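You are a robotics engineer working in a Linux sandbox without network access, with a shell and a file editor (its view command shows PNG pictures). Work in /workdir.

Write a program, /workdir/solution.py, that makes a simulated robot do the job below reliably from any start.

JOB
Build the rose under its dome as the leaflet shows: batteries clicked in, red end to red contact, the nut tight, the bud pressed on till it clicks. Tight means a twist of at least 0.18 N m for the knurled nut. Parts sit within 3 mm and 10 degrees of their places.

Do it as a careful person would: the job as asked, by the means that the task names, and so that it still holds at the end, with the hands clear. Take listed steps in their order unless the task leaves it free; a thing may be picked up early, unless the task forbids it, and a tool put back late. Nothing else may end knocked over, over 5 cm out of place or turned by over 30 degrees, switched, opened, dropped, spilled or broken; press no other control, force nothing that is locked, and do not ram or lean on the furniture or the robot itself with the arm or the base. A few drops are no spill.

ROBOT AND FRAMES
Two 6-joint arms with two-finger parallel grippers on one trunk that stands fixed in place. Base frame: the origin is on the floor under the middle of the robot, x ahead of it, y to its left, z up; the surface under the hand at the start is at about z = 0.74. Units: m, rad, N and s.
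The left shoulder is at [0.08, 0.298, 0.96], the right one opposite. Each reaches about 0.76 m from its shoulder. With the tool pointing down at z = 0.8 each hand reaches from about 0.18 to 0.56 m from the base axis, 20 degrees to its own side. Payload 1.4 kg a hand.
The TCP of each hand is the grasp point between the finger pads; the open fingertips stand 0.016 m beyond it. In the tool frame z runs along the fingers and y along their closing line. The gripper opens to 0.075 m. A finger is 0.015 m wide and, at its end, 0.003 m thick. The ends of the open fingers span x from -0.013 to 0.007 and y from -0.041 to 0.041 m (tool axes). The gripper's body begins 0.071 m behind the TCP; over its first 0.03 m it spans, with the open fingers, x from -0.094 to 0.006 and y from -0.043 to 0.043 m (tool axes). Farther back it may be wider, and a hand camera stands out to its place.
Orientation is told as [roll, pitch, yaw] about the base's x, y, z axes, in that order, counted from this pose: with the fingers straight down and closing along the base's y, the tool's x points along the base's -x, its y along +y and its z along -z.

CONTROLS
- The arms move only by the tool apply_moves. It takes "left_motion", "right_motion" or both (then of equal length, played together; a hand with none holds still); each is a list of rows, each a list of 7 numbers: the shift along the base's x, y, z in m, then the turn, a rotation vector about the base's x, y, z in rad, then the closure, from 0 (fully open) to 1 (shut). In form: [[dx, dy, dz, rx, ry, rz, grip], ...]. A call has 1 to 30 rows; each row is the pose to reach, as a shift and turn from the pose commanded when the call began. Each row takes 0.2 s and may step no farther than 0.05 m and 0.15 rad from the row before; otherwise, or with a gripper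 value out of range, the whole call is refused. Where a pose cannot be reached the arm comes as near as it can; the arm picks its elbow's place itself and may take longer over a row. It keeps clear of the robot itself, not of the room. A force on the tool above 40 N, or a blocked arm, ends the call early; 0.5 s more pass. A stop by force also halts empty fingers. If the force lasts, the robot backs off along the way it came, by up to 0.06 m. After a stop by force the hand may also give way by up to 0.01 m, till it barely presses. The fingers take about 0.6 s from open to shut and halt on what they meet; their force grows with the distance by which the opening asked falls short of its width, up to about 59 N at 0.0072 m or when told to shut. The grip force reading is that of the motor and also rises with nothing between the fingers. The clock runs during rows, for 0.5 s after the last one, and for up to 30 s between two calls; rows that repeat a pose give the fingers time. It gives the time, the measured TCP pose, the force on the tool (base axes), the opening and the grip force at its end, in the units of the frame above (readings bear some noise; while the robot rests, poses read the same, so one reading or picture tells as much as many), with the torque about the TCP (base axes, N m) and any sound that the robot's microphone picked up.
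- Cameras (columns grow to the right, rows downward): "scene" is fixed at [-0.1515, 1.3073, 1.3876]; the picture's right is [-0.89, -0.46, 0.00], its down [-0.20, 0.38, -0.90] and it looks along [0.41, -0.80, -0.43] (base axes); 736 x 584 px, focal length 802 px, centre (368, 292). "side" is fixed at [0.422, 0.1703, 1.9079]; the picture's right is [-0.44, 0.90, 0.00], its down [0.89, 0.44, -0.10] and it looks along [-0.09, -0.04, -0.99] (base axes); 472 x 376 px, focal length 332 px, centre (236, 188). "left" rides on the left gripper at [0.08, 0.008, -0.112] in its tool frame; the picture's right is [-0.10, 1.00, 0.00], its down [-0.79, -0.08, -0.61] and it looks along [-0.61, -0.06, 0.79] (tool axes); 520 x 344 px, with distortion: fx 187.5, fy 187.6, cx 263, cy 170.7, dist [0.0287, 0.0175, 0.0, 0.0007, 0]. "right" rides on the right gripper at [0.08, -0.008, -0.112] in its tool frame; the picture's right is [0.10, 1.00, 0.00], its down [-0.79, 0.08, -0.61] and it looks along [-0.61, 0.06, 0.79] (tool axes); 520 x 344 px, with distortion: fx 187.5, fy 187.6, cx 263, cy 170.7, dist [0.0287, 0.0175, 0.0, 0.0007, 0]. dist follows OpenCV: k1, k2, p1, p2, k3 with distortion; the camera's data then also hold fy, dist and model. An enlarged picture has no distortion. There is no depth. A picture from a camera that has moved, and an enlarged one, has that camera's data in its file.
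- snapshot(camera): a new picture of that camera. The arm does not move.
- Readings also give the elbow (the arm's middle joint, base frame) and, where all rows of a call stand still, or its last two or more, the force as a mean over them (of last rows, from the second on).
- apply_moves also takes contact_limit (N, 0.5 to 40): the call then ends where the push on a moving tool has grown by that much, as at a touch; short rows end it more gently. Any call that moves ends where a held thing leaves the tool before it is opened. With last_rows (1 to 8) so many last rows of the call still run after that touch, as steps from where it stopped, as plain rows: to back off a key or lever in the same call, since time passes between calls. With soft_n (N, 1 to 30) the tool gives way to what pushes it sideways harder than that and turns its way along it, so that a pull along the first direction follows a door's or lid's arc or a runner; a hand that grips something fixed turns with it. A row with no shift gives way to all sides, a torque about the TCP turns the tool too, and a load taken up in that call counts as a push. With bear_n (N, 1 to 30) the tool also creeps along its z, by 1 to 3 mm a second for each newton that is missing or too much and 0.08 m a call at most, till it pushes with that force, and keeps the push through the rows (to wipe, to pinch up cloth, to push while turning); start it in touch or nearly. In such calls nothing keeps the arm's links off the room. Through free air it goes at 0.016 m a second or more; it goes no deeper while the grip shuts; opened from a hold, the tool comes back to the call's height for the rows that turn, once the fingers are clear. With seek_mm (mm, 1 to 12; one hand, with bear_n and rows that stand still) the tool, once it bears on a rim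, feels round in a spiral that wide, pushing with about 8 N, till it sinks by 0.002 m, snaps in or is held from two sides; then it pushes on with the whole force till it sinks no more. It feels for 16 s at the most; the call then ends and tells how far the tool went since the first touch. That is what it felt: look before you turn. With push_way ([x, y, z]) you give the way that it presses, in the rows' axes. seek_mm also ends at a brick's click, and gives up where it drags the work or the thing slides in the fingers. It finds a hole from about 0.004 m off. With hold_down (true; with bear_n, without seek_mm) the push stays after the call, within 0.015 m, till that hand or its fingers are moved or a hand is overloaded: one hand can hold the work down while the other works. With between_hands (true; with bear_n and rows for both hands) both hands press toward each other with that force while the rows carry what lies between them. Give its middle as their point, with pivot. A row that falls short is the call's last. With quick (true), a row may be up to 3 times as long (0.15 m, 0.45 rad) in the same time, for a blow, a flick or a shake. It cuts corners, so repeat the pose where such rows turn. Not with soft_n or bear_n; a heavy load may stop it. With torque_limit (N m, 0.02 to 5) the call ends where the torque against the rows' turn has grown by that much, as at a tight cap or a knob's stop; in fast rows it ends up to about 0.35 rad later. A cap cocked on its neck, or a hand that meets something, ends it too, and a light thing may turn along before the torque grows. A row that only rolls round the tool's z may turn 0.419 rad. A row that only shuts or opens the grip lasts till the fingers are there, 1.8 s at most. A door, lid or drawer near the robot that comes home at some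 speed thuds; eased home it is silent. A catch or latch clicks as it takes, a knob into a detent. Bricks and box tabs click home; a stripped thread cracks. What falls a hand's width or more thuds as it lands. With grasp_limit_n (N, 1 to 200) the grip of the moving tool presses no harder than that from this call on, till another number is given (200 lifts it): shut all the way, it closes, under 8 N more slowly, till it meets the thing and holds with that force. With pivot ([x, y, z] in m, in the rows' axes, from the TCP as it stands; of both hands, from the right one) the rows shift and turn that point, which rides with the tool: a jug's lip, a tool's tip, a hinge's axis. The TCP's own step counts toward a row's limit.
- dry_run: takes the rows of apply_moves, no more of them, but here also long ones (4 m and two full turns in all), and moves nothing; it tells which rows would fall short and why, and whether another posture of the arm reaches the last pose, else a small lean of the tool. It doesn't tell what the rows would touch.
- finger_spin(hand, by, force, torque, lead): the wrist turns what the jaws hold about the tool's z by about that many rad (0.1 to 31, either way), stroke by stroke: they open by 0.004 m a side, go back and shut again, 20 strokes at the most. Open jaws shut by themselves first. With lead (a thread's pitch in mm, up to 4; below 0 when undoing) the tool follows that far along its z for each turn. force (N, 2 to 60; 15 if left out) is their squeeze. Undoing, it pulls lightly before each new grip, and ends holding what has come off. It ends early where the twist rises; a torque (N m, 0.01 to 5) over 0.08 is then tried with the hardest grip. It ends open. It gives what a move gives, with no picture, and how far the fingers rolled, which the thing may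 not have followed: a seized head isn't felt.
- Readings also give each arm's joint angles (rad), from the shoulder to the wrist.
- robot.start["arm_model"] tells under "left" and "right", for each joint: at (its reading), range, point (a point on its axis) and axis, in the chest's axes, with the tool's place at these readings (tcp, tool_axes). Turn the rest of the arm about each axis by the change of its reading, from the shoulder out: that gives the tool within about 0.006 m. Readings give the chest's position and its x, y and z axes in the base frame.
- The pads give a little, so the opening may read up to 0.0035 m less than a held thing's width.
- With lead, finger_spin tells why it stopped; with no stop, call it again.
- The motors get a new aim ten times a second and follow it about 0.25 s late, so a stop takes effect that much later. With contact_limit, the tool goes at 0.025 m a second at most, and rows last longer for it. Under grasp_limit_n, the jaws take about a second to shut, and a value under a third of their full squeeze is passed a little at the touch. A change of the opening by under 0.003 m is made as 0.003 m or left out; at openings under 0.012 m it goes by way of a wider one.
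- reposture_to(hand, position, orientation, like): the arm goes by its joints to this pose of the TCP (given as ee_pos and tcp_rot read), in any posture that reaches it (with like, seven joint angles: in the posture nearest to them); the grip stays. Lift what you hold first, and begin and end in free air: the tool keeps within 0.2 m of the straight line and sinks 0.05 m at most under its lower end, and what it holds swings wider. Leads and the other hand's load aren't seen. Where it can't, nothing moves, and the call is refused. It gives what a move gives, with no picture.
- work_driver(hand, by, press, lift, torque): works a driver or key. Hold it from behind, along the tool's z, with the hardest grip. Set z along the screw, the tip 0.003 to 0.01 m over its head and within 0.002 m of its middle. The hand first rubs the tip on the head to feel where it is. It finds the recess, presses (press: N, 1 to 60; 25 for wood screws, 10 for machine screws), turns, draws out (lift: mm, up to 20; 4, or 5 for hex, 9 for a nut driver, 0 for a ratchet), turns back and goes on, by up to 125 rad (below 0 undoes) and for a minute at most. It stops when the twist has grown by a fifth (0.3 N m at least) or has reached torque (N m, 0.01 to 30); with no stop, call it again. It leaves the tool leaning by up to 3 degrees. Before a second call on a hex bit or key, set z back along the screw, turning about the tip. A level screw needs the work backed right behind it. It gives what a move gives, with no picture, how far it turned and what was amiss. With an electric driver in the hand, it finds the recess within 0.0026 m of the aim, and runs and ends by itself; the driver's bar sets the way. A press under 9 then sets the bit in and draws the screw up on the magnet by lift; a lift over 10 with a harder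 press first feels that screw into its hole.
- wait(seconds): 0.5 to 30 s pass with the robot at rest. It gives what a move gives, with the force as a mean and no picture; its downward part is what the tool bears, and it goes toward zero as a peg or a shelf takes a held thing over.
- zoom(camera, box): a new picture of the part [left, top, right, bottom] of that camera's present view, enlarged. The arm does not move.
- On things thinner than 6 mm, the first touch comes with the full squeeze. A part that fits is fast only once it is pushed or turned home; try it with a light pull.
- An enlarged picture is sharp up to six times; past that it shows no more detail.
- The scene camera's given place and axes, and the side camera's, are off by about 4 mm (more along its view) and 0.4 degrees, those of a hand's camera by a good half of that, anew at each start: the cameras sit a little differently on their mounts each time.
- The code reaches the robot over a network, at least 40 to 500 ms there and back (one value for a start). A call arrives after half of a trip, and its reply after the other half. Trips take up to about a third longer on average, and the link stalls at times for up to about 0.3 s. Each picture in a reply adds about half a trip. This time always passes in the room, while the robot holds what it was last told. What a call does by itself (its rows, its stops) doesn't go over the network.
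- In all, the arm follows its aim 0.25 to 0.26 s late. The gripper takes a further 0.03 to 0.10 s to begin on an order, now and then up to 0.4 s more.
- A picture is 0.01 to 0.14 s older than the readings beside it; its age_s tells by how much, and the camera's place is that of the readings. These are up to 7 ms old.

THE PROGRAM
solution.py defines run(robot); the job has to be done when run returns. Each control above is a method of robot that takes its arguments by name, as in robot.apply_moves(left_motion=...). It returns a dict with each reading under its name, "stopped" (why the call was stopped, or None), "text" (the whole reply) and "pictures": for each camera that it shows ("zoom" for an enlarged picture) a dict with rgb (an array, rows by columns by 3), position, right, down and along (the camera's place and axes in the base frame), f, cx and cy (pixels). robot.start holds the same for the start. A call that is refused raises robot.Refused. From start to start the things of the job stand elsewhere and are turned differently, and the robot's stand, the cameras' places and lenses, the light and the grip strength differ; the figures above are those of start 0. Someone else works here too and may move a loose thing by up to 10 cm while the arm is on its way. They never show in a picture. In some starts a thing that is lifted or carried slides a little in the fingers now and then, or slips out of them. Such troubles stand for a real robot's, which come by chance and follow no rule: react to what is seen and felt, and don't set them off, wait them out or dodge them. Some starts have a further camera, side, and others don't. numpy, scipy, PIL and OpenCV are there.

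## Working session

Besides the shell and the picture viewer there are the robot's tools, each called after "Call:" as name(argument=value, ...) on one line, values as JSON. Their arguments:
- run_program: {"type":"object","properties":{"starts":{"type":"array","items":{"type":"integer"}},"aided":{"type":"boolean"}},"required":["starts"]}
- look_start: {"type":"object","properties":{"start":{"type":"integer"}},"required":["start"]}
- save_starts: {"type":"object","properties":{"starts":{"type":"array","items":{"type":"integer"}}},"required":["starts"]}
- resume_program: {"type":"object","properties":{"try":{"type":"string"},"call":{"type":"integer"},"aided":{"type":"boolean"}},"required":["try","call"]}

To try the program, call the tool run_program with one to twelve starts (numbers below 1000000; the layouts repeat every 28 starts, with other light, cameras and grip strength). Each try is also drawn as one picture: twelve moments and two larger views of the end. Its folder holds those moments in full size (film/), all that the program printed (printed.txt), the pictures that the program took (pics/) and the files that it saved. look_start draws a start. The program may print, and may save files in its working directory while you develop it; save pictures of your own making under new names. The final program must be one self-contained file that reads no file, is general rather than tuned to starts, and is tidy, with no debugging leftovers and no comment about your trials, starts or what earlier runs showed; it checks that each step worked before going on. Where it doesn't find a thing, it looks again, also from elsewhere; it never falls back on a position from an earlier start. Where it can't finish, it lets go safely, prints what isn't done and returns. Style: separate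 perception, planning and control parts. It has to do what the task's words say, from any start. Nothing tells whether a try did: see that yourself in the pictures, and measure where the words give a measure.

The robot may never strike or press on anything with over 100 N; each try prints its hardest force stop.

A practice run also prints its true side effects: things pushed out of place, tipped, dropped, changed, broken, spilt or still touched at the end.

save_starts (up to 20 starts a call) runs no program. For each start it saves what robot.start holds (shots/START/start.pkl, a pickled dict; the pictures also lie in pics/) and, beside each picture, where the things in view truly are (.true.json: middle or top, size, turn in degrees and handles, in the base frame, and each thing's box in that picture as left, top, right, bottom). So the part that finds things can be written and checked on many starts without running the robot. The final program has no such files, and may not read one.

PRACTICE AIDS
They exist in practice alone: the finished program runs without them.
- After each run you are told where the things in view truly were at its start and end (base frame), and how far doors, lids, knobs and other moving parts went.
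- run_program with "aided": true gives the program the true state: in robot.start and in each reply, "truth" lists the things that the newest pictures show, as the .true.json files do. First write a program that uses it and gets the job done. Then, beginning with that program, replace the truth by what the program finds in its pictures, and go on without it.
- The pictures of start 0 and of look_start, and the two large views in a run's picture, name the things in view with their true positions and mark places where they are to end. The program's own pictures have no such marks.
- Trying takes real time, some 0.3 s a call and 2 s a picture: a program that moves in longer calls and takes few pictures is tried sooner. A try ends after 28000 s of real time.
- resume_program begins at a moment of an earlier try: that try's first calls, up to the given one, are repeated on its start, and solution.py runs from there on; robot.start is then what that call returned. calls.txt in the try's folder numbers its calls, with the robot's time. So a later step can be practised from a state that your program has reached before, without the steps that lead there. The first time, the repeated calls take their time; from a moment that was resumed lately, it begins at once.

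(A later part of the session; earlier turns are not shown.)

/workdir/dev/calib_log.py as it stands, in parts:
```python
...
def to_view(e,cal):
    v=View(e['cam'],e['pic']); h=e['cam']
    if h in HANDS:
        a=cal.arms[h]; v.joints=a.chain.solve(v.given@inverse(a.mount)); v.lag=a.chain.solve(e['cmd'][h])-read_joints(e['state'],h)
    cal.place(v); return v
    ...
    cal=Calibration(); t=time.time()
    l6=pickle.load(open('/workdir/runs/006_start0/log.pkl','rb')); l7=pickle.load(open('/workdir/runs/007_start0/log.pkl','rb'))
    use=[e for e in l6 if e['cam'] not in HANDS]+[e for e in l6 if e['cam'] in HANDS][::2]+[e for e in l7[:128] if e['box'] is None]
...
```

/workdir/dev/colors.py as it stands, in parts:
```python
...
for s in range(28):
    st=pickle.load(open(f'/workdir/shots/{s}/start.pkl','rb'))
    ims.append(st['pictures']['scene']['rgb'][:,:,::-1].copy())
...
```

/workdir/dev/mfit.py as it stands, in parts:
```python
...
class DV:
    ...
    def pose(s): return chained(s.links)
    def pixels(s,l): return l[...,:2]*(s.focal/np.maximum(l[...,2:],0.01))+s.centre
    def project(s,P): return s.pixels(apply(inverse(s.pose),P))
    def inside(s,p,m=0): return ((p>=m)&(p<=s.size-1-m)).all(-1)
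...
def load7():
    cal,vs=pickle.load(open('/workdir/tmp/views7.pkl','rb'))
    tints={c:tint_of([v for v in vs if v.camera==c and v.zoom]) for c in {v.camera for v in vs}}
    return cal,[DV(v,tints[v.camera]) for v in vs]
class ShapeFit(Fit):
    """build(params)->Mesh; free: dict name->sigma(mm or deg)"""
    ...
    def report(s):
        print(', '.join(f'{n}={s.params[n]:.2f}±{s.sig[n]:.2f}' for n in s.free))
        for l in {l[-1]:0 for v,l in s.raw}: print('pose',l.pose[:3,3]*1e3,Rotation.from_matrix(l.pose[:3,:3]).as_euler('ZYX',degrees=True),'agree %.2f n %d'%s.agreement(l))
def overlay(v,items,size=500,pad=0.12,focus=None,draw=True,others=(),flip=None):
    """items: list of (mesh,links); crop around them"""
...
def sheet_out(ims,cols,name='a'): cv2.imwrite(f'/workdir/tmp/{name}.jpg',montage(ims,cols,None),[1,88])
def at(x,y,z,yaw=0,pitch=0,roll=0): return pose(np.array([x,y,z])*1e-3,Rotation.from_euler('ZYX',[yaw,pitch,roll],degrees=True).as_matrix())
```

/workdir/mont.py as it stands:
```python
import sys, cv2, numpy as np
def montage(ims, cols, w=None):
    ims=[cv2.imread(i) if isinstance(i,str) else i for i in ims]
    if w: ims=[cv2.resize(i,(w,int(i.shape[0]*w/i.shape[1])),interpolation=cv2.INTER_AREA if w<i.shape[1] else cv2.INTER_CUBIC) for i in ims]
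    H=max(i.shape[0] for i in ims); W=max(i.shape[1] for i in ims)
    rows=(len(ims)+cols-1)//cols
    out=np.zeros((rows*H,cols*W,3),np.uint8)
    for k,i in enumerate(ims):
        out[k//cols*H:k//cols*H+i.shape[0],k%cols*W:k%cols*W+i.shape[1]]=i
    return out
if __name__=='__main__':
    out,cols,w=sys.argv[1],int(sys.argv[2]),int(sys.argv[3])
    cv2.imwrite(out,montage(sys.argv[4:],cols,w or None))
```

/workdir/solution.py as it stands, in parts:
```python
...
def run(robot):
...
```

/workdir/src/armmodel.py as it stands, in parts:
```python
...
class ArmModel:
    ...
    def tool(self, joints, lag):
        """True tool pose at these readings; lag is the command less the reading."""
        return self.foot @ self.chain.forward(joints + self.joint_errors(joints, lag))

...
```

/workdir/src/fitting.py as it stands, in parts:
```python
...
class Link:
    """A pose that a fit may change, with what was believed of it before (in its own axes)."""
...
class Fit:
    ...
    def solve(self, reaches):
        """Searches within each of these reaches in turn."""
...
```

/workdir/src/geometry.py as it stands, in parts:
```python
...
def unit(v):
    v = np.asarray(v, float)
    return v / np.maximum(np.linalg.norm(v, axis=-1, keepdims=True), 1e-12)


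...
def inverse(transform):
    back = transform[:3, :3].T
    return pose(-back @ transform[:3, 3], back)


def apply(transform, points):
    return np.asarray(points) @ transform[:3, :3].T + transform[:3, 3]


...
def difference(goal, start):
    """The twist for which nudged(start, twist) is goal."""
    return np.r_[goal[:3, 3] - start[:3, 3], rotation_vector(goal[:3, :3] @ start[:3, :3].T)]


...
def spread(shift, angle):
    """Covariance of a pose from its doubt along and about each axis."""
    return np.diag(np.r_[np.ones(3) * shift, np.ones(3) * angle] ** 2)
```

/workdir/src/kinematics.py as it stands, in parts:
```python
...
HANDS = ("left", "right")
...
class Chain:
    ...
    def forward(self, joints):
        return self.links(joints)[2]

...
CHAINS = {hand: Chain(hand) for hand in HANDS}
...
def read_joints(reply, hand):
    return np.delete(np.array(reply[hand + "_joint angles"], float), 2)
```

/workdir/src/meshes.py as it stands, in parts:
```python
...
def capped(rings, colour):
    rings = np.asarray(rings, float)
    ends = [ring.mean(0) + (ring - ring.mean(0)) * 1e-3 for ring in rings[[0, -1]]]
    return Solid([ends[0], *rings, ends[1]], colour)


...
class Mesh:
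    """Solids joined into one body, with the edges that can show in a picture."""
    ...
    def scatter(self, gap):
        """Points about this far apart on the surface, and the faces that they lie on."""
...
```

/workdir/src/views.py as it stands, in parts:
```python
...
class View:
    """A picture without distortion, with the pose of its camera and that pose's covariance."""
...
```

```bash
cd /workdir && export OMP_NUM_THREADS=1 && cat > dev/t_stick.py <<'E'
import sys; sys.path.insert(0,'/workdir/dev')
from basic import *
import glob
R={}
for f in sorted(glob.glob('/workdir/runs/009_start*/out.pkl')):
    o=pickle.load(open(f,'rb'))
    for h in HANDS:
        for tag in dict.fromkeys(e['tag'] for e in o):
            es=[e for e in o if e['tag']==tag and e['h']==h]
            lag=np.array([e['qc']-e['q'] for e in es])[1:]
            d=np.array([difference(CHAINS[h].forward(e['qc']),e['T']) for e in es])[1:]
            R.setdefault(tag,[]).append((lag.mean(0),lag.std(0,ddof=1),d[:,:3].mean(0),d[:,:3].std(0,ddof=1),(es[-1]['t']-es[0]['t'])/7))
for tag,v in R.items():
    print(tag,'t',np.mean([x[4] for x in v]).round(2))
    print('  lag mean',(np.mean([x[0] for x in v],0)*1e3).round(1),'spread of mean',(np.std([x[0] for x in v],0)*1e3).round(1),'scatter',(np.sqrt(np.mean([x[1]**2 for x in v],0))*1e3).round(1))
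    print('  pos mean',(np.mean([x[2] for x in v],0)*1e3).round(1),'scatter',(np.sqrt(np.mean([x[3]**2 for x in v],0))*1e3).round(2))
E
python dev/t_stick.py; cat dev/m_grip.py dev/look.py dev/m_ring.py dev/m_leaf.py dev/m_petal2.py
```

```text
step20 t 1.27
  lag mean [-2.9 11.8  3.5 -2.4 -4.  -4.4] spread of mean [1.3 1.8 3.3 2.7 1.1 1.1] scatter [2.2 3.1 4.5 4.4 2.3 2.9]
  pos mean [-0.2  0.  -5.1] scatter [0.86 0.82 1.08]
ramp2 t 1.46
  lag mean [-3.7 11.6  4.2 -3.3 -4.9 -5.5] spread of mean [1.5 2.  1.5 1.6 1.8 1.6] scatter [2.3 3.8 4.  3.5 2.8 2.9]
  pos mean [-0.1 -0.2 -5.3] scatter [0.66 0.65 0.85]
ramp4 t 1.86
  lag mean [-3.5  9.6  3.3 -3.4 -5.8 -5.8] spread of mean [1.  1.4 1.9 1.2 1.3 1.2] scatter [2.1 3.  4.5 3.6 2.8 2.2]
  pos mean [ 0.1  0.  -4.3] scatter [0.59 0.51 0.77]
ease t 2.06
  lag mean [-3.7  9.4  2.2 -1.7 -6.6 -5. ] spread of mean [1.2 1.4 2.3 2.  1.4 0.9] scatter [2.  3.2 3.8 2.6 3.1 2.5]
  pos mean [-0.   0.  -3.9] scatter [0.53 0.52 1.23]
dither t 2.66
  lag mean [ 0.3 -1.4 -1.7 -0.7 -0.4 -0. ] spread of mean [0.4 1.8 2.9 1.9 0.8 0.7] scatter [1.8 3.2 4.4 3.1 1.6 2.4]
  pos mean [0.6 0.1 1. ] scatter [0.97 0.58 0.96]
dither2 t 2.87
  lag mean [ 0.2 -2.  -1.2 -0.6 -0.8 -1.7] spread of mean [0.8 2.4 4.1 2.3 1.1 1.1] scatter [2.1 3.5 4.4 3.6 2.3 2.8]
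  pos mean [0.5 0.1 1.1] scatter [1.01 0.71 1.  ]
from mfit import *
cal,V=load7()
Z=[16,14.5,11,0,-10,-20,-28,-35,-40,-44]
XL=[-5,-7.5,-10,-21,-31,-42,-53,-66,-80,-92]; YO=[2,3,3.3,5,7,11,15,18,20,21]
P=dict(xr=7,xr0=5.5,yi=2.5,zt=16,xr1=7,bev=1.0)
for i in range(len(Z)): P[f'xl{i}']=XL[i]; P[f'yo{i}']=YO[i]; P[f'yb{i}']=YO[i]
def finger(p,s):
    R=[]
    for i,z in enumerate(Z):
        u=(16-z)/60; yi=p['yi']*u; xr=p['xr0'] if i==0 else p['xr']+(p['xr1']-p['xr'])*u; z=z+(p['zt']-16)*(i<2)
        R.append([(xr,s*yi,z),(xr,s*p[f'yo{i}'],z),(p[f'xl{i}'],s*p[f'yb{i}'],z),(p[f'xl{i}'],s*yi,z)])
    R.append([(x,y,-52) for x,y,z in R[-1]])
    return capped(R,DARK)
def build(p): return Mesh(finger(p,1))
def build2(p): return Mesh(finger(p,-1))
from mfit import *
cal,V=load7()
def crops(part,c,r,size=490,extra=()):
    c=np.array(c)*1e-3
    out=[]
    for v in V:
        if v.part==part and v.zoom:
            e=unit(v.pose[:3,3]-c); a=unit(np.cross(e,[0.1,0.2,1])); b=np.cross(e,a)
            out.append(overlay(v,[],size,0,focus=c+r*1e-3*np.array([a,-a,b,-b]),draw=False))
    return out
if __name__=='__main__':
    ims=[]
    for a in sys.argv[1:]:
        n,x,y,z,r=a.split(','); ims+=crops(n,[float(x),float(y),float(z)],float(r),390)
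    sheet_out(ims,5)
from mfit import *
cal,V=load7()
NU,NV=7,8
def mk(n):
    def build(p):
        g=type('o',(),p); U=np.linspace(0,1,NU+1)[:,None]**1.3; Vv=np.linspace(-1,1,NV+1)[None]
        t=U*(1-g.d1*Vv**2)
        r=g.r0+(g.R-g.r0)*np.sin(t*np.pi/2)**g.pw+g.rb*t*(1-t)*4+g.rd*t*(1-t)*(1-2*t)*4+g.s*Vv*(g.s0+(1-g.s0)*t)
        a=np.radians(g.A)*Vv+0*U
        grid=np.stack([r*np.cos(a),r*np.sin(a),g.z0+(g.H-g.z0)*t],-1)
        return Mesh(lathe([(g.rb0,0),(g.rf,0),(g.rf,g.hf),(g.rb0,g.hf)],RED,24,True),*[sheet(grid,g.th,RED).at(turn(UP,2*np.pi*k/n)) for k in range(n)])
    return build
if __name__=='__main__':
  ims=[]
  for part,n,c,yaw,P in (('lring',5,(286,584),100,dict(H=40,R=25.5,A=44)),('sring',3,(558,136),-157,dict(H=35,R=17.5,A=72))):
    P.update(d1=0.18,r0=7,pw=0.8,rb=0,rd=0,s=0.6,s0=0.5,z0=4,th=1.1,rb0=4.5,rf=7.3,hf=7)
    build=mk(n); vs=[v for v in V if v.part==part and v.zoom and v.index!=67]; best=None
    for k in range(4):
        for sg in (1,-1):
            for v in vs: v.links[0].pose=v.links[0].expected
            L=[Link(at(*c,734,yaw+k*90/n),spread(0.005,[0.02,0.02,0.3]))]; Q={**P,'s':0.6*sg}
            f=ShapeFit(build,Q,{},[(v,L) for v in vs]).run([.006,.004,.003,.002]); a=f.agreement(L[0])[0]
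            if best is None or a>best[0]: best=(a,L,Q)
    a,L,Q=best; L[0].expected=L[0].pose; S=[(v,L) for v in vs]
    sg=lambda k:0.1 if k in('d1','pw','th') else 0.3 if k=='s0' else 4 if k=='A' else 1.5
    f=ShapeFit(build,Q,{k:sg(k) for k in P if k!='H'},S).run([.003,.002,.002,.0015,.001,.001])
    for k in range(2): f=ShapeFit(build,f.params,{k:sg(k) for k in P if k!='H'},S).run([.001,.001,.0007,.0007])
    f.report(); print(np.ptp(f.mesh.points,axis=0)); ims+=[overlay(vs[i],[(f.mesh,L)],490,0.05) for i in ((0,2,5,7) if n==5 else (0,1,2,5))]
  # bud
  vs=[v for v in V if v.part=='bud' and v.zoom]
  P=dict(r0=7,r1=7.8,z1=7,r2=9.5,z2=15,r3=10,z3=24,r4=8,z4=30,r5=3,H=34,b0=3.4,b1=2.6,zb=1)
  def bud(p):
      g=type('o',(),p); return Mesh(lathe([(0,8),(g.b1,8),(g.b1,g.zb),(g.b0,0),(g.r0,0),(g.r1,g.z1),(g.r2,g.z2),(g.r3,g.z3),(g.r4,g.z4),(g.r5,g.H),(0,g.H)],PINK,24))
  best=None
  for yaw in (-60,-80,-100,-120):
    for x in (572,578):
      for v in vs: v.links[0].pose=v.links[0].expected
      L=[Link(at(x,284,742,yaw,88),spread(0.006,[0.3,0.3,0.001]))]; f=ShapeFit(bud,P,{},[(v,L) for v in vs]).run([.008,.006,.004,.003,.002]); a=f.agreement(L[0])[0]
      if best is None or a>best[0]: best=(a,L)
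  L=best[1]; L[0].expected=L[0].pose; S=[(v,L) for v in vs]
  f=ShapeFit(bud,P,{k:2 for k in P},S).run([.004,.003,.002,.0015,.001]); f=ShapeFit(bud,f.params,{k:1 for k in P},S).run([.001,.001,.0007,.0007]); f.report()
  ims+=[overlay(v,[(f.mesh,L)],490,0.15) for v in vs[:4]]
  vs=[v for v in V if v.part=='stem' and v.zoom]
  P=dict(a=3,c=0.6,hc=0.8,zs=106,rp=2.5,rt=1.4,zc=110)
  def stem(p):
      g=type('o',(),p); return Mesh(lathe([(0,15),(g.a,15),(g.a,g.zs-g.hc),(g.a-g.c,g.zs),(0,g.zs)],GREEN,8,square=range(5)),lathe([(0,g.zs-1),(g.rp,g.zs-1),(g.rp,g.zc),(g.rt,112),(0,112)],GREEN,16))
  L=[Link(at(439,282,737,-89),spread(0.004,0.03))]; S=[(v,L) for v in vs]
  f=ShapeFit(stem,P,{},S).run([.006,.004,.003,.002]); f=ShapeFit(stem,P,{k:1 for k in P},S).run([.002,.0015,.001,.0007,.0005,.0005]); f.report()
  ims+=[overlay(v,[(f.mesh,L)],490,0.15,focus=apply(L[0].pose,[[.006,.006,.114],[-.006,-.006,.098]])) for v in vs[:4]]
  sheet_out(ims,4)
from mfit import *
cal,V=load7()
N=14
P=dict(R=6.5,H=16,ch=0.8,sq=3.3,x0=8.5,x1=50.5,z0=11,z1=18,zb=3,zc=0,v=0.3,th=1.2,rs=1.2,zs=9.5)
for i in range(N+1): P[f'w{i}']=max(1,15*np.sin(np.pi*(i/N)**0.9)); P[f'd{i}']=0
def build(p):
    g=type('o',(),p); u=np.linspace(0,1,N+1); x=g.x0+(g.x1-g.x0)*u+np.array([p[f'd{i}'] for i in range(N+1)]); u=(x-g.x0)/(g.x1-g.x0)
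    z=g.z0+(g.z1-g.z0)*u+4*u*(1-u)*(g.zb+g.zc*(2*u-1)); w=np.array([p[f'w{i}'] for i in range(N+1)])
    grid=np.stack([np.stack([x,s*w,z+g.v*abs(s)*w],1) for s in (-1,0,1)],1)
    stalk=capped([[(xx,a*g.rs,zz+b*g.rs) for a,b in((1,0),(0,1),(-1,0),(0,-1))] for xx,zz in ((6,g.zs),(g.x0+1,g.z0+.3))],GREEN)
    return Mesh(lathe([(g.sq,0),(g.R-g.ch,0),(g.R,g.ch),(g.R,g.H-g.ch),(g.R-g.ch,g.H),(g.sq,g.H)],GREEN,24,True,(0,5)),sheet(grid,g.th,GREEN),stalk)
if __name__=='__main__':
    vs=[v for v in V if v.part=='leaf' and v.zoom]
    best=None
    for dx in (-3,3):
      for dy in (-3,3):
        for roll in (-12,12):
            for v in vs: v.links[0].pose=v.links[0].expected
            L=[Link(at(272+dx,181+dy,737,107,21,roll),spread(0.006,0.2))]
            f=ShapeFit(build,P,{},[(v,L) for v in vs]).run([.008,.005,.003,.002]); a=f.agreement(L[0])[0]
            if best is None or a>best[0]: best=(a,L)
    L=best[1]; L[0].expected=L[0].pose
    f=ShapeFit(build,P,{k:(0.1 if k=='v' else 0.3 if k in('th','ch','rs') else 2) for k in P if k[0]!='d'},[(v,L) for v in vs]).run([.004,.003,.002,.002,.0015,.001]); f.report()
    f=ShapeFit(build,f.params,{k:(0.1 if k=='v' else 0.3 if k in('th','ch','rs') else 1) for k in P if k not in('d0',f'd{N}')},[(v,L) for v in vs]).run([.0015,.001,.001,.0007,.0007]); f.report()
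    sheet_out([overlay(v,[(f.mesh,L)],490,0.05) for v in vs[:9]+vs[9:]][:8],4)
from mfit import *
cal,V=load7()
NU,NV=10,8
P=dict(H=42,d1=0.2,d2=0,th=1.4,tb=2,tl=11.5,tt=1.5,tc=0.7,z0=0,r0=13,ra=22,pw=0.62,rb=0,rc=5,rd=0,f=0)
for i in range(NU+1): P[f'a{i}']=[8,23,33,39,41,41,41,41,41,41,41][i]
def grid(p):
    g=type('o',(),p); U=np.linspace(0,1,NU+1)[:,None]; Vv=np.linspace(-1,1,NV+1)[None]
    t=U*(1-g.d1*Vv**2-g.d2*Vv**4)
    r=g.r0+g.ra*t**g.pw+g.rb*t*(1-t)*4+g.rc*t**6+g.rd*t*(1-t)*(1-2*t)*4+g.f*Vv**2*U
    a=np.radians(np.array([p[f'a{i}'] for i in range(NU+1)])[:,None]*Vv)
    return np.stack([r*np.cos(a)-13,r*np.sin(a),g.z0+g.H*t],-1)
def build(p):
    g=type('o',(),p)
    return Mesh(sheet(grid(p),g.th,RED),lathe([(0,-g.tl),(g.tb-g.tc,-g.tl),(g.tb,g.tc-g.tl),(g.tb,g.tt),(0,g.tt)],RED,8,square=range(5)))
if __name__=='__main__':
    v1=[v for v in V if v.part=='petal' and v.zoom and v.index not in(41,43,37,132)]; v2=[v for v in V if v.part=='petal2' and v.zoom]
    _,T1,T2=pickle.load(open('../tmp/petal.pkl','rb')); L1,L2=[[Link(T@turn(Y_AXIS,-1.5*DEG),spread(0.003,0.05))] for T in (T1,T2)]
    S=[(v,L1) for v in v1]+[(v,L2) for v in v2]
    sg=lambda k:0.1 if k[0]=='d' or k=='pw' else 0.1 if k in('th','tc','tb') else 3 if k[0]=='a' else 2
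    f=ShapeFit(build,P,{k:sg(k) for k in P if k not in('tt','f')},S).run([.004,.003,.002,.002,.0015,.001,.001])
    for k in range(3): f=ShapeFit(build,f.params,{k:sg(k) for k in P if k not in('tt','f')},S).run([.001,.001,.0007,.0007])
    f.report(); print(np.ptp(f.mesh.points,axis=0),f.mesh.points.min(0)); print(grid(f.params)[:,NV//2]); print(grid(f.params)[:,0])
    for L in (L1,L2): print(np.degrees(np.arccos(L[0].pose[2,2])),apply(L[0].pose,f.mesh.points)[:,2].min(),apply(L[0].pose,f.mesh.middle))
```

View /workdir/start0/pics/000_scene.png

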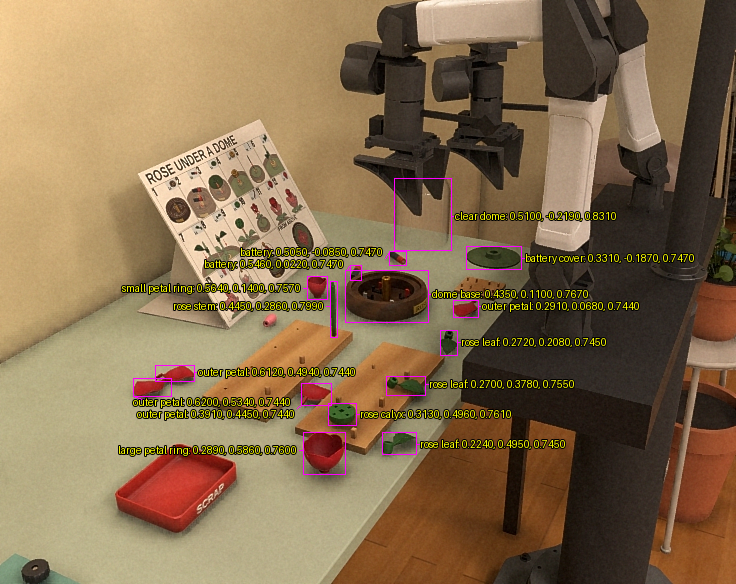

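View /workdir/start0/pics/000_side.png

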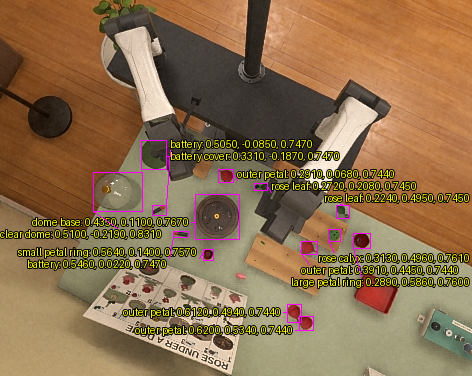

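```bash
cd /workdir/dev && export OMP_NUM_THREADS=1
cat > m_grip2.py <<'E'
from mfit import *
from calib_log import to_view,read_joints
cal,V7=load7()
log=pickle.load(open('/workdir/runs/009_start0/log.pkl','rb'))
V=[]
for i,e in enumerate(log):
    v=to_view(e,cal); v.part=e['part']; v.index=i; v.zoom=e['box'] is not None
    v.tools={h:cal.arms[h].tool(read_joints(e['state'],h),CHAINS[h].solve(e['cmd'][h])-read_joints(e['state'],h)) for h in HANDS}; v.widths={h:e['state'][h+'_width'] for h in HANDS}
    d=DV(v,[x.tint for x in V7 if x.camera==v.camera][0]); d.joints=read_joints(e['state'],'left'); V.append(d)
if __name__=='__main__':
    ims=[]
    for v in V:
        print(v.index,v.part,v.camera,v.widths['left'])
        if v.camera=='scene' and v.part in('+y','+x','-x','+z') :
            T=v.tools['left']; big=v.index%2==0
            ax={'+y':(0,2,1),'+x':(1,2,0),'-x':(1,2,0),'+z':(0,1,2)}[v.part]
            a0,a1=((-140,140),(-250,30)) if big else ((-100,30),(-100,30))
            if v.part in('+x','-x') and not big: a0=(-65,65)
            if v.part=='+z': a1=(-140,140) if big else (-65,65)
            n=490; A,B=np.meshgrid(np.linspace(*a0,n),np.linspace(*a1,n)); P=np.zeros((n,n,3)); P[...,ax[0]]=A; P[...,ax[1]]=B
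            if v.part=='+z': P[...,2]=-50
            if v.part in('+x','-x'): P[...,0]=-20
            px=v.project(apply(T,P*1e-3)).astype(np.float32); im=cv2.remap(v.rgb[:,:,::-1].copy(),px[...,0],px[...,1],cv2.INTER_CUBIC); im=(255*(im/255.)**0.5).astype(np.uint8)
            st=50 if big else 20
            for g in range(-300,300,st):
                x=int((g-a0[0])/(a0[1]-a0[0])*n); y=int((g-a1[0])/(a1[1]-a1[0])*n)
                for t in range(0,n,8): cv2.circle(im,(x,t),0,(255,255,0)); cv2.circle(im,(t,y),0,(255,255,0))
                cv2.putText(im,str(g),(x,12),0,.4,(0,0,255)); cv2.putText(im,str(g),(0,y),0,.4,(0,0,255))
            ims.append(im)
    sheet_out(ims,4)
E
python m_grip2.py
```

```text
0 +y scene 0.0298
1 +y scene 0.0298
2 +x scene 0.0298
3 +x scene 0.0298
4 -x scene 0.0298
5 -x scene 0.0298
6 +z scene 0.0298
7 +z scene 0.0298
8 xz scene 0.0298
9 xz scene 0.0298
10 yz scene 0.0298
11 yz scene 0.0298
12 self left 0.075
13 self left 0.075
14 self left 0.0529
15 self left 0.0529
16 self left 0.03
17 self left 0.03
18 self left 0.0109
19 self left 0.0109
20 self left 0.0
21 self left 0.0
```

View /workdir/tmp/a.jpg

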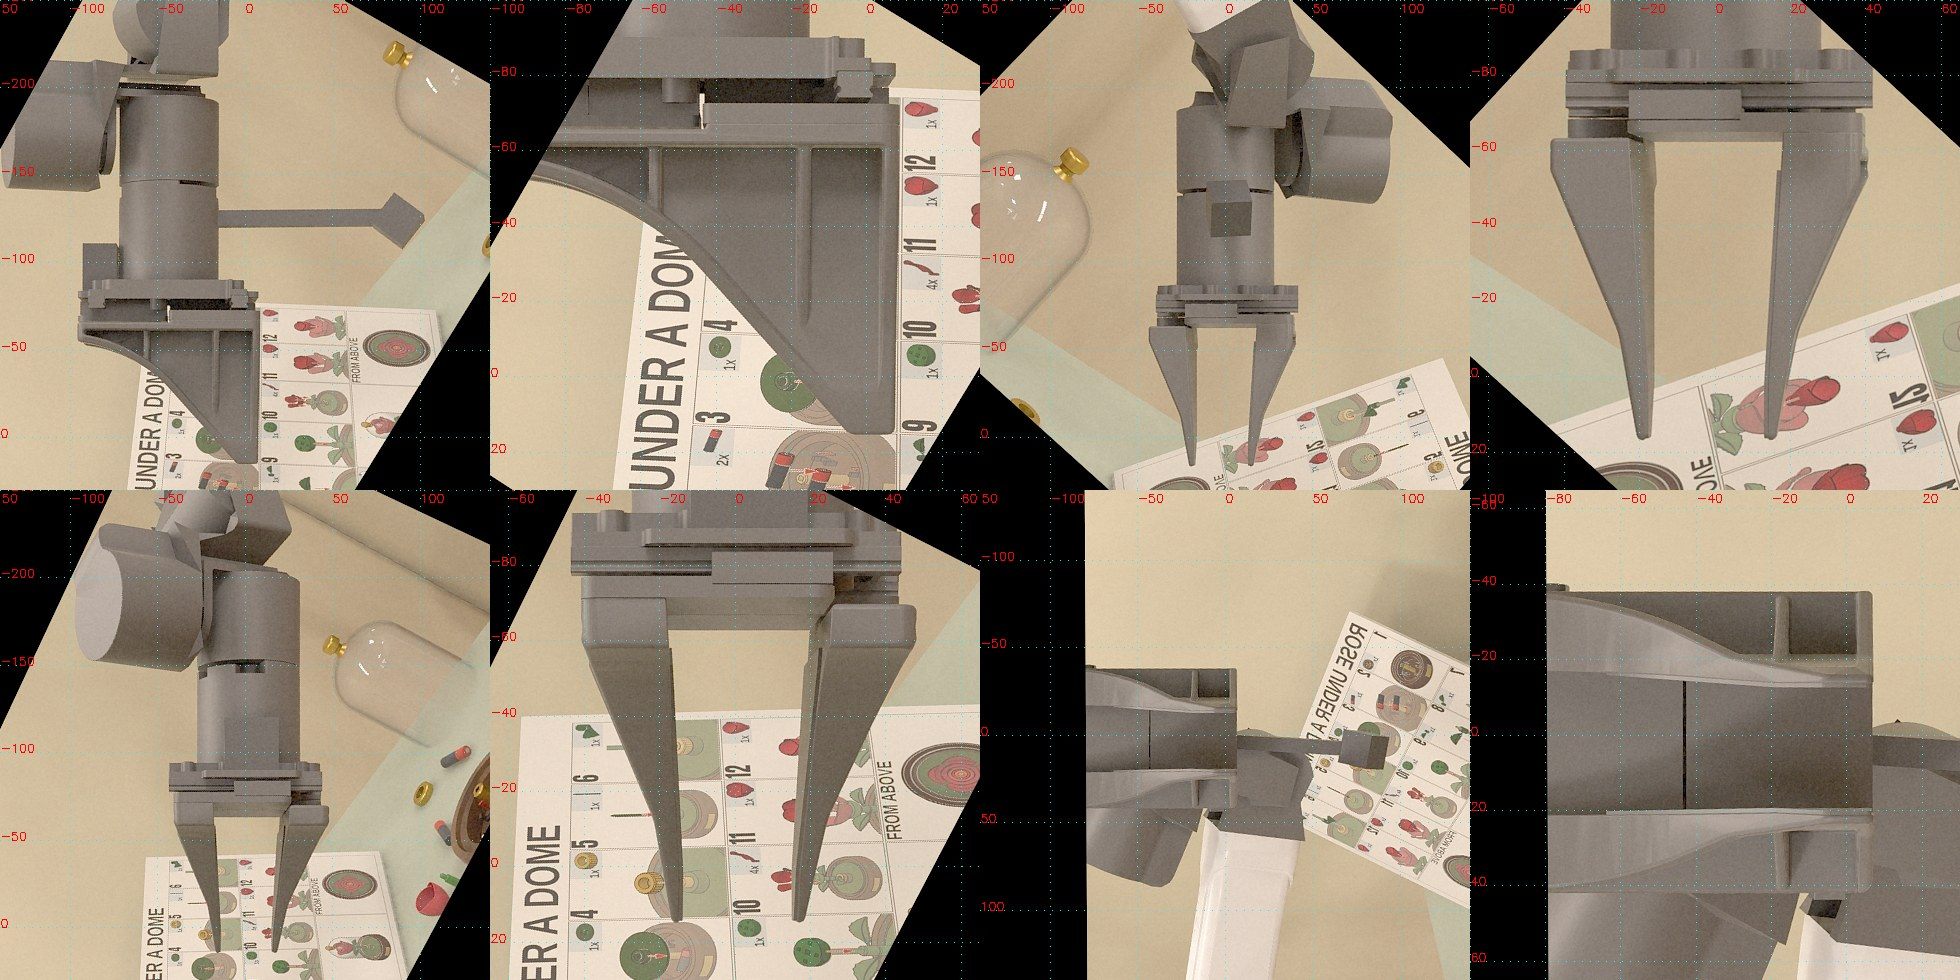

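```bash
cd /workdir/dev && export OMP_NUM_THREADS=1 && cat > m_grip3.py <<'E'
from m_grip2 import *
Z=[16,14.5,0,-10,-20,-33,-43,-50,-55,-62]
XL=[-4.5,-6.5,-20,-28,-37,-48,-60,-75,-93,-93]; YO=[2,3,5.5,7.5,11,15.5,19,21.5,23.5,23.5]
P=dict(xr=6.5,xr0=5,yi=2,yi0=0,zt=16)
for i in range(len(Z)): P[f'xl{i}']=XL[i]; P[f'yo{i}']=YO[i]; P[f'yb{i}']=YO[i]
def finger(p,s,w):
    R=[]
    for i,z in enumerate(Z):
        u=(16-z)/78; yi=p['yi']*u+p['yi0']; xr=p['xr0'] if i==0 else p['xr']; z=z+(p['zt']-16)*(i<2)
        R.append([(xr,s*(w+yi),z),(xr,s*(w+p[f'yo{i}']),z),(p[f'xl{i}'],s*(w+p[f'yb{i}']),z),(p[f'xl{i}'],s*(w+yi),z)])
    return capped(R,DARK)
def build(p,w=14.9): return Mesh(finger(p,1,w),finger(p,-1,w))
if __name__=='__main__':
    S=[]; Ls={}
    for v in V:
        if v.camera=='scene' and v.zoom and v.index%2==1:
            Ls[v.index]=[Link(v.tools['left'],spread(0.003,0.006))]; S.append((v,Ls[v.index]))
    for v in V:
        if v.index in (16,17):
            v.links=V[16].links; Ls[v.index]=Ls.get(16) or [Link(v.tools['left'],spread(0.003,0.006))]; S.append((v,Ls[v.index]))
    f=ShapeFit(build,P,{},S).run([.005,.004,.003,.002])
    free={k:(0.5 if k in('xr','yi0','zt') else 1.5) for k in P if k!='yi0' and k!='zt'}
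    f=ShapeFit(build,P,free,S).run([.003,.002,.0015,.001,.001]); f.report()
    for i,L in Ls.items(): print(i,difference(inverse(L[0].expected)@L[0].pose,np.eye(4))*1e3)
    sheet_out([overlay(v,[(f.mesh,L)],490,0.05,flip=False) for v,L in S],4)
E
python m_grip3.py
```

```text
xr=6.16±0.33, xr0=6.21±0.39, yi=3.93±0.05, xl0=-4.37±0.44, yo0=1.71±0.21, yb0=1.39±0.18, xl1=-5.57±0.39, yo1=3.46±0.13, yb1=3.00±0.15, xl2=-18.58±0.37, yo2=6.03±0.12, yb2=5.97±0.11, xl3=-27.44±0.37, yo3=7.69±0.12, yb3=7.62±0.12, xl4=-36.44±0.36, yo4=11.66±0.12, yb4=10.93±0.12, xl5=-48.13±0.37, yo5=17.14±0.12, yb5=16.81±0.12, xl6=-60.93±0.40, yo6=21.39±0.13, yb6=20.79±0.12, xl7=-74.51±0.45, yo7=24.13±0.14, yb7=23.66±0.12, xl8=-91.23±0.40, yo8=25.36±0.09, yb8=25.37±0.10, xl9=-95.74±0.45, yo9=24.43±0.17, yb9=24.43±0.19
pose [ 399.012   595.2651 1090.9189] [-169.5359   58.6767  149.5496] agree 0.80 n 226
pose [ 416.0764  394.5535 1018.0685] [123.3685 -15.3944 135.5336] agree 0.73 n 365
pose [ 289.1225  696.1891 1141.3349] [ -54.1332   15.8756 -114.5996] agree 0.72 n 335
pose [ 282.0115  752.1864 1249.4222] [125.9393  78.6139  -3.0647] agree 0.64 n 315
pose [ 294.212   700.5736 1150.75  ] [ -6.2832  28.2936 -94.2943] agree 0.70 n 319
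pose [ 293.6168  743.7595 1241.0635] [79.8782 75.6204 -2.5507] agree 0.67 n 257
pose [415.4307 298.2673 997.7982] [-179.6936   18.6629 -179.5286] agree 0.65 n 504
1 [ 0.7603 -3.5316  0.8108  7.0474 -2.0076 -2.5805]
3 [-2.2843 -1.0288 -0.786  -1.1247  4.7284 -8.3984]
5 [ 2.4128  1.5274 -0.8553 -5.0676 11.5855 -2.7141]
7 [ 0.7     1.8023  1.201   2.4272 -0.1782  4.0489]
9 [-0.8728  0.6129 -2.1931  0.8739  1.2645 -0.7773]
11 [ 0.0224 -2.9772 -4.0068 -3.1633 -0.9497  2.0468]
16 [ 0.0411  0.4482 -0.0515 -3.3309  1.0627  3.0558]
17 [ 0.0411  0.4482 -0.0515 -3.3309  1.0627  3.0558]
```

View /workdir/tmp/a.jpg

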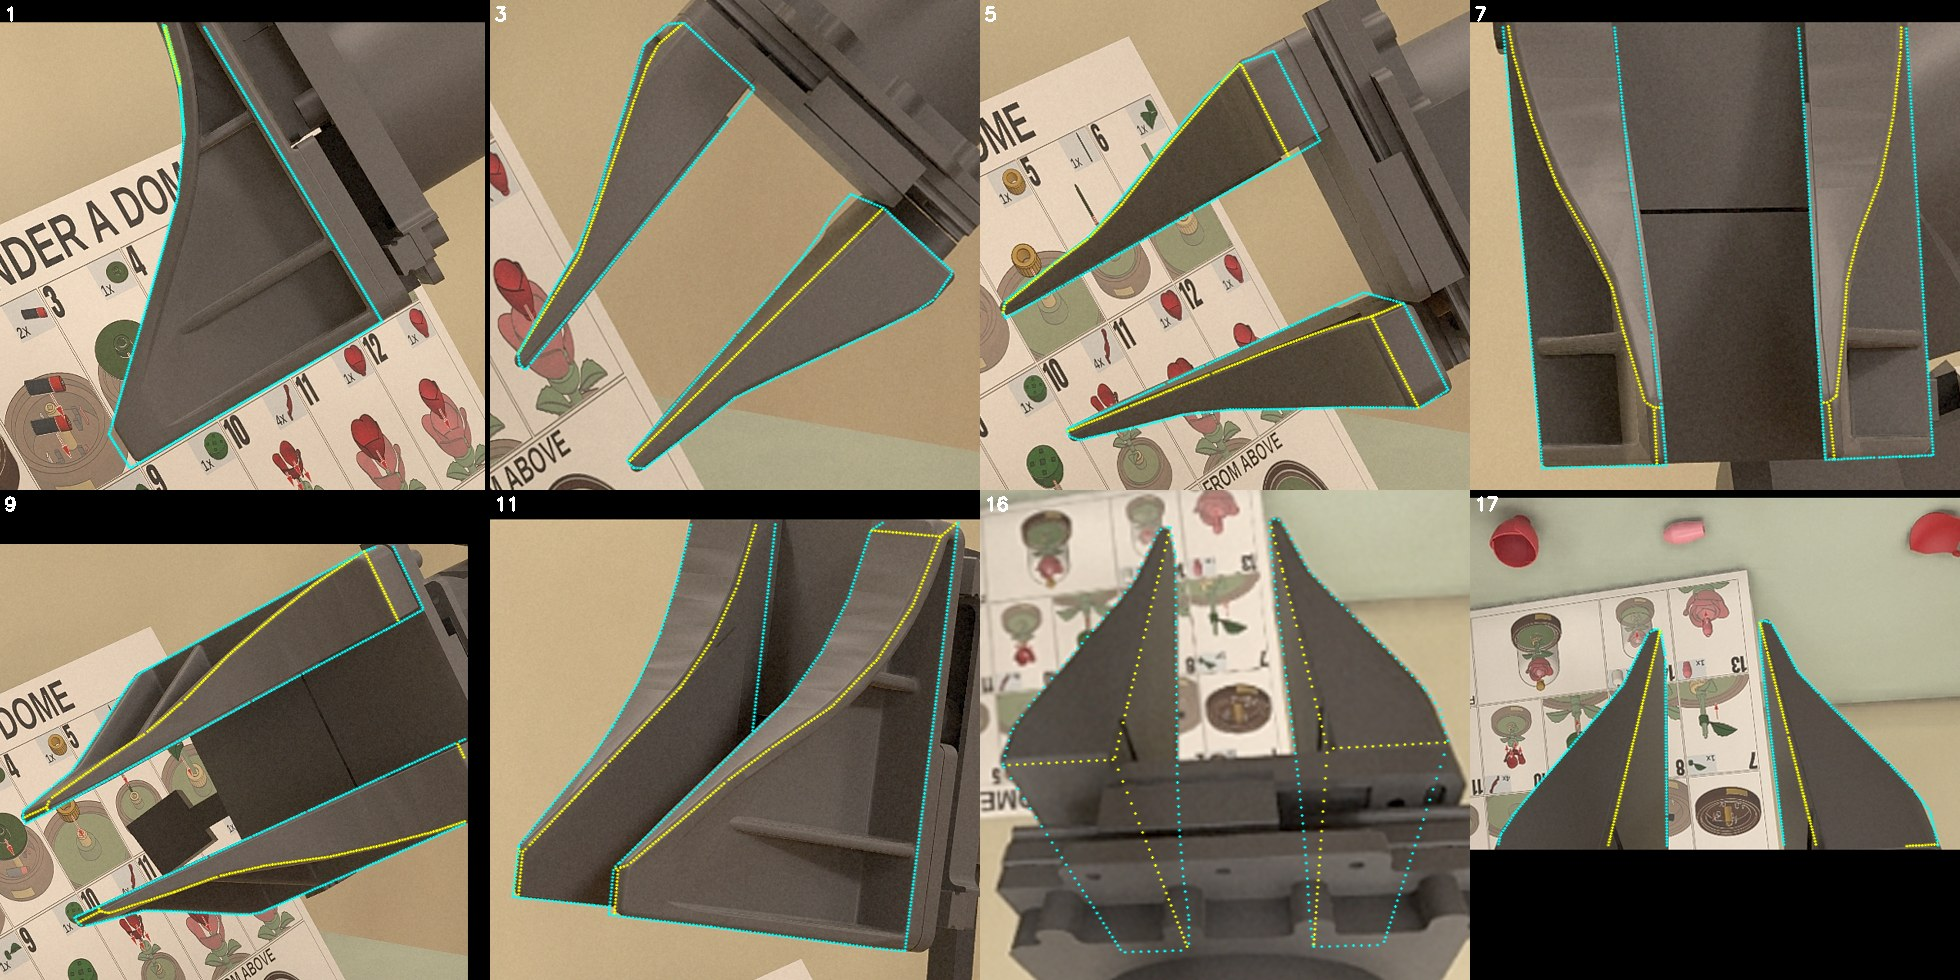

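```bash
cd /workdir/dev && export OMP_NUM_THREADS=1 && cat > m_ortho.py <<'E'
from mfit import *
from calib_log import to_view,read_joints
cal,V7=load7()
l6=pickle.load(open('/workdir/runs/006_start0/log.pkl','rb'))
V6=[]
for i,e in enumerate(l6):
    v=to_view(e,cal); v.index=200+i; v.zoom=e['box'] is not None
    ts=[x.tint for x in V7 if x.camera==v.camera]
    V6.append(DV(v,ts[0] if ts else (0,0)))
ALL=V7+V6
def ortho(v,T,a0,a1,k=3,st=20):
    A,B=np.meshgrid(np.arange(*a0,1/k),np.arange(*a1,1/k)); P=np.stack([A,B,0*A],-1)
    px=v.project(apply(T,P*1e-3)).astype(np.float32); im=cv2.remap(v.rgb[:,:,::-1].copy(),px[...,0],px[...,1],cv2.INTER_CUBIC); im=(255*(im/255.)**0.7).astype(np.uint8)
    for g in range(-1000,1000,st):
        x=int((g-a0[0])*k); y=int((g-a1[0])*k)
        for t in range(0,max(im.shape),8): cv2.circle(im,(x,t),0,(255,255,0)); cv2.circle(im,(t,y),0,(255,255,0))
        cv2.putText(im,str(g),(x,12),0,.35,(0,0,255)); cv2.putText(im,str(g),(0,y),0,.35,(0,0,255))
    cv2.putText(im,str(v.index),(30,40),0,.7,(255,255,255),2)
    return im
def best(X,n,need=None):
    out=[]
    for v in ALL:
        P=np.array(X); l=apply(inverse(v.pose),P); px=v.pixels(l)
        ok=v.inside(px,2)&(l[:,2]>0)
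        if v.camera in HANDS and not v.zoom: ok&=~((px[:,1]>170)&(abs(px[:,0]-260)<140))
        if ok.all(): out.append((v.focal/l[:,2].mean()*abs(unit(v.pose[:3,3]-P.mean(0))[2])**.5,v))
    return [v for s,v in sorted(out,key=lambda x:-x[0])[:n]]
if __name__=='__main__':
    ims=[]
    for (x0,x1,y0,y1,z) in ((240,540,220,380,750),(240,540,380,540,750),(210,340,-100,60,740)):
        for v in best([[x*1e-3,y*1e-3,z*1e-3] for x in(x0+20,x1-20) for y in (y0+20,y1-20)],2):
            im=ortho(v,at(0,0,z),(x0,x0+300),(y0,y1)); ims.append(im)
    sheet_out(ims,2)
E
python m_ortho.py
```

```text
(no output)
```

View /workdir/tmp/a.jpg

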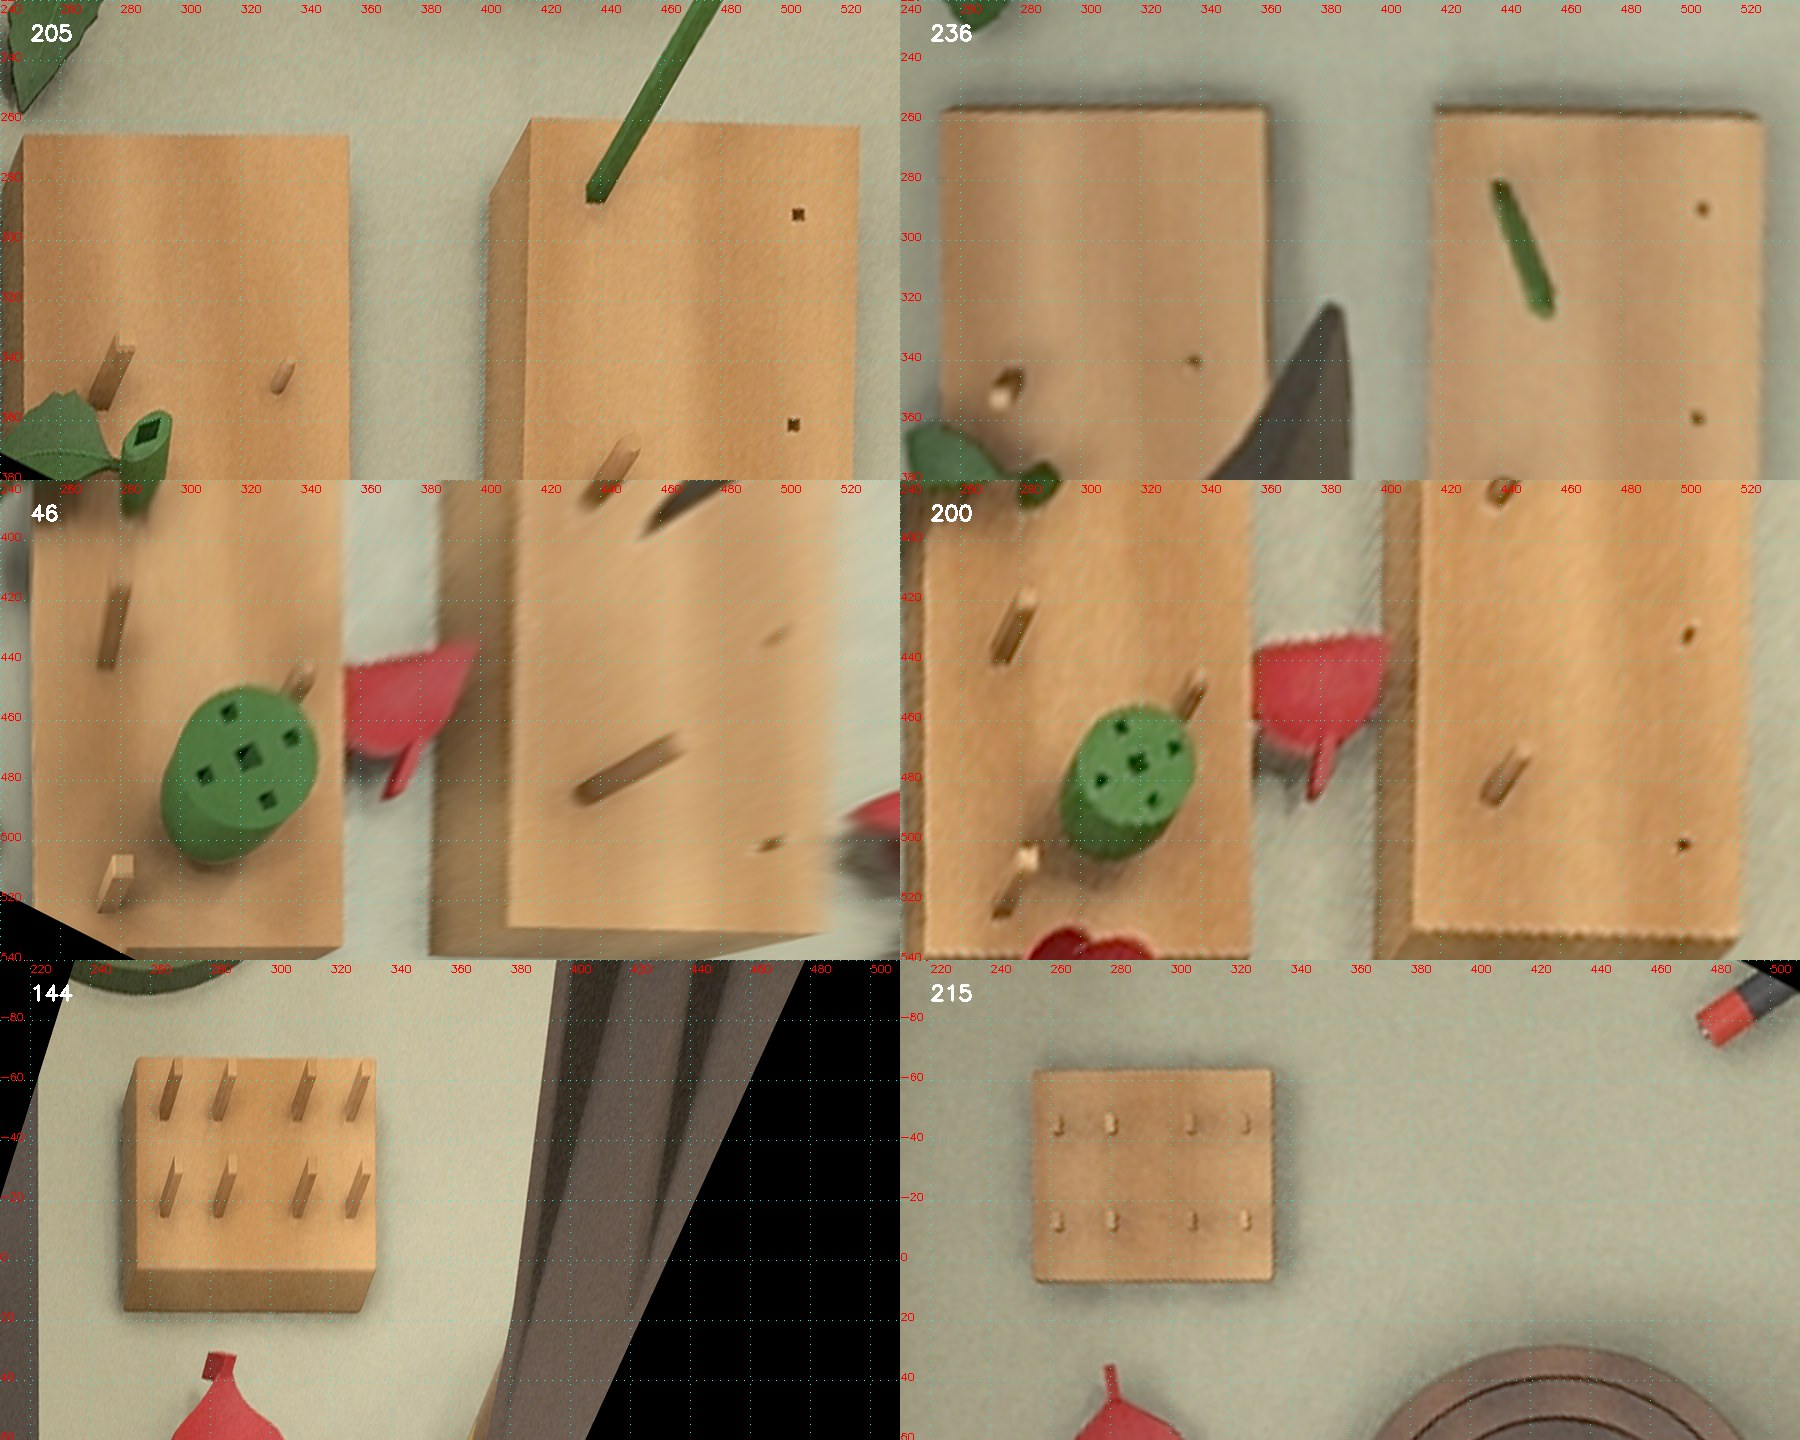

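```bash
cd /workdir/dev && export OMP_NUM_THREADS=1 && cat > m_lay.py <<'E'
from mfit import *
from views import View
import json
ims=[]
for s in map(int,sys.argv[1:]):
    st=pickle.load(open(f'/workdir/shots/{s}/start.pkl','rb')); v=View('scene',st['pictures']['scene'])
    k=.42; X,Y=np.meshgrid(np.arange(950,100,-1/k),np.arange(-780,780,1/k),indexing='ij'); P=np.stack([X,-Y,0*X+748],-1)*1e-3
    px=v.project(P)[0].astype(np.float32); im=cv2.remap(v.rgb[:,:,::-1].copy(),px[...,0],px[...,1],cv2.INTER_CUBIC); im=(255*(im/255.)**0.8).astype(np.uint8)
    cv2.putText(im,str(s),(5,25),0,.8,(255,255,255),2); ims.append(im)
sheet_out(ims,3)
E
python m_lay.py 1 2 3 4 5 6 7 8 9 10 11 12
```

```text
(no output)
```

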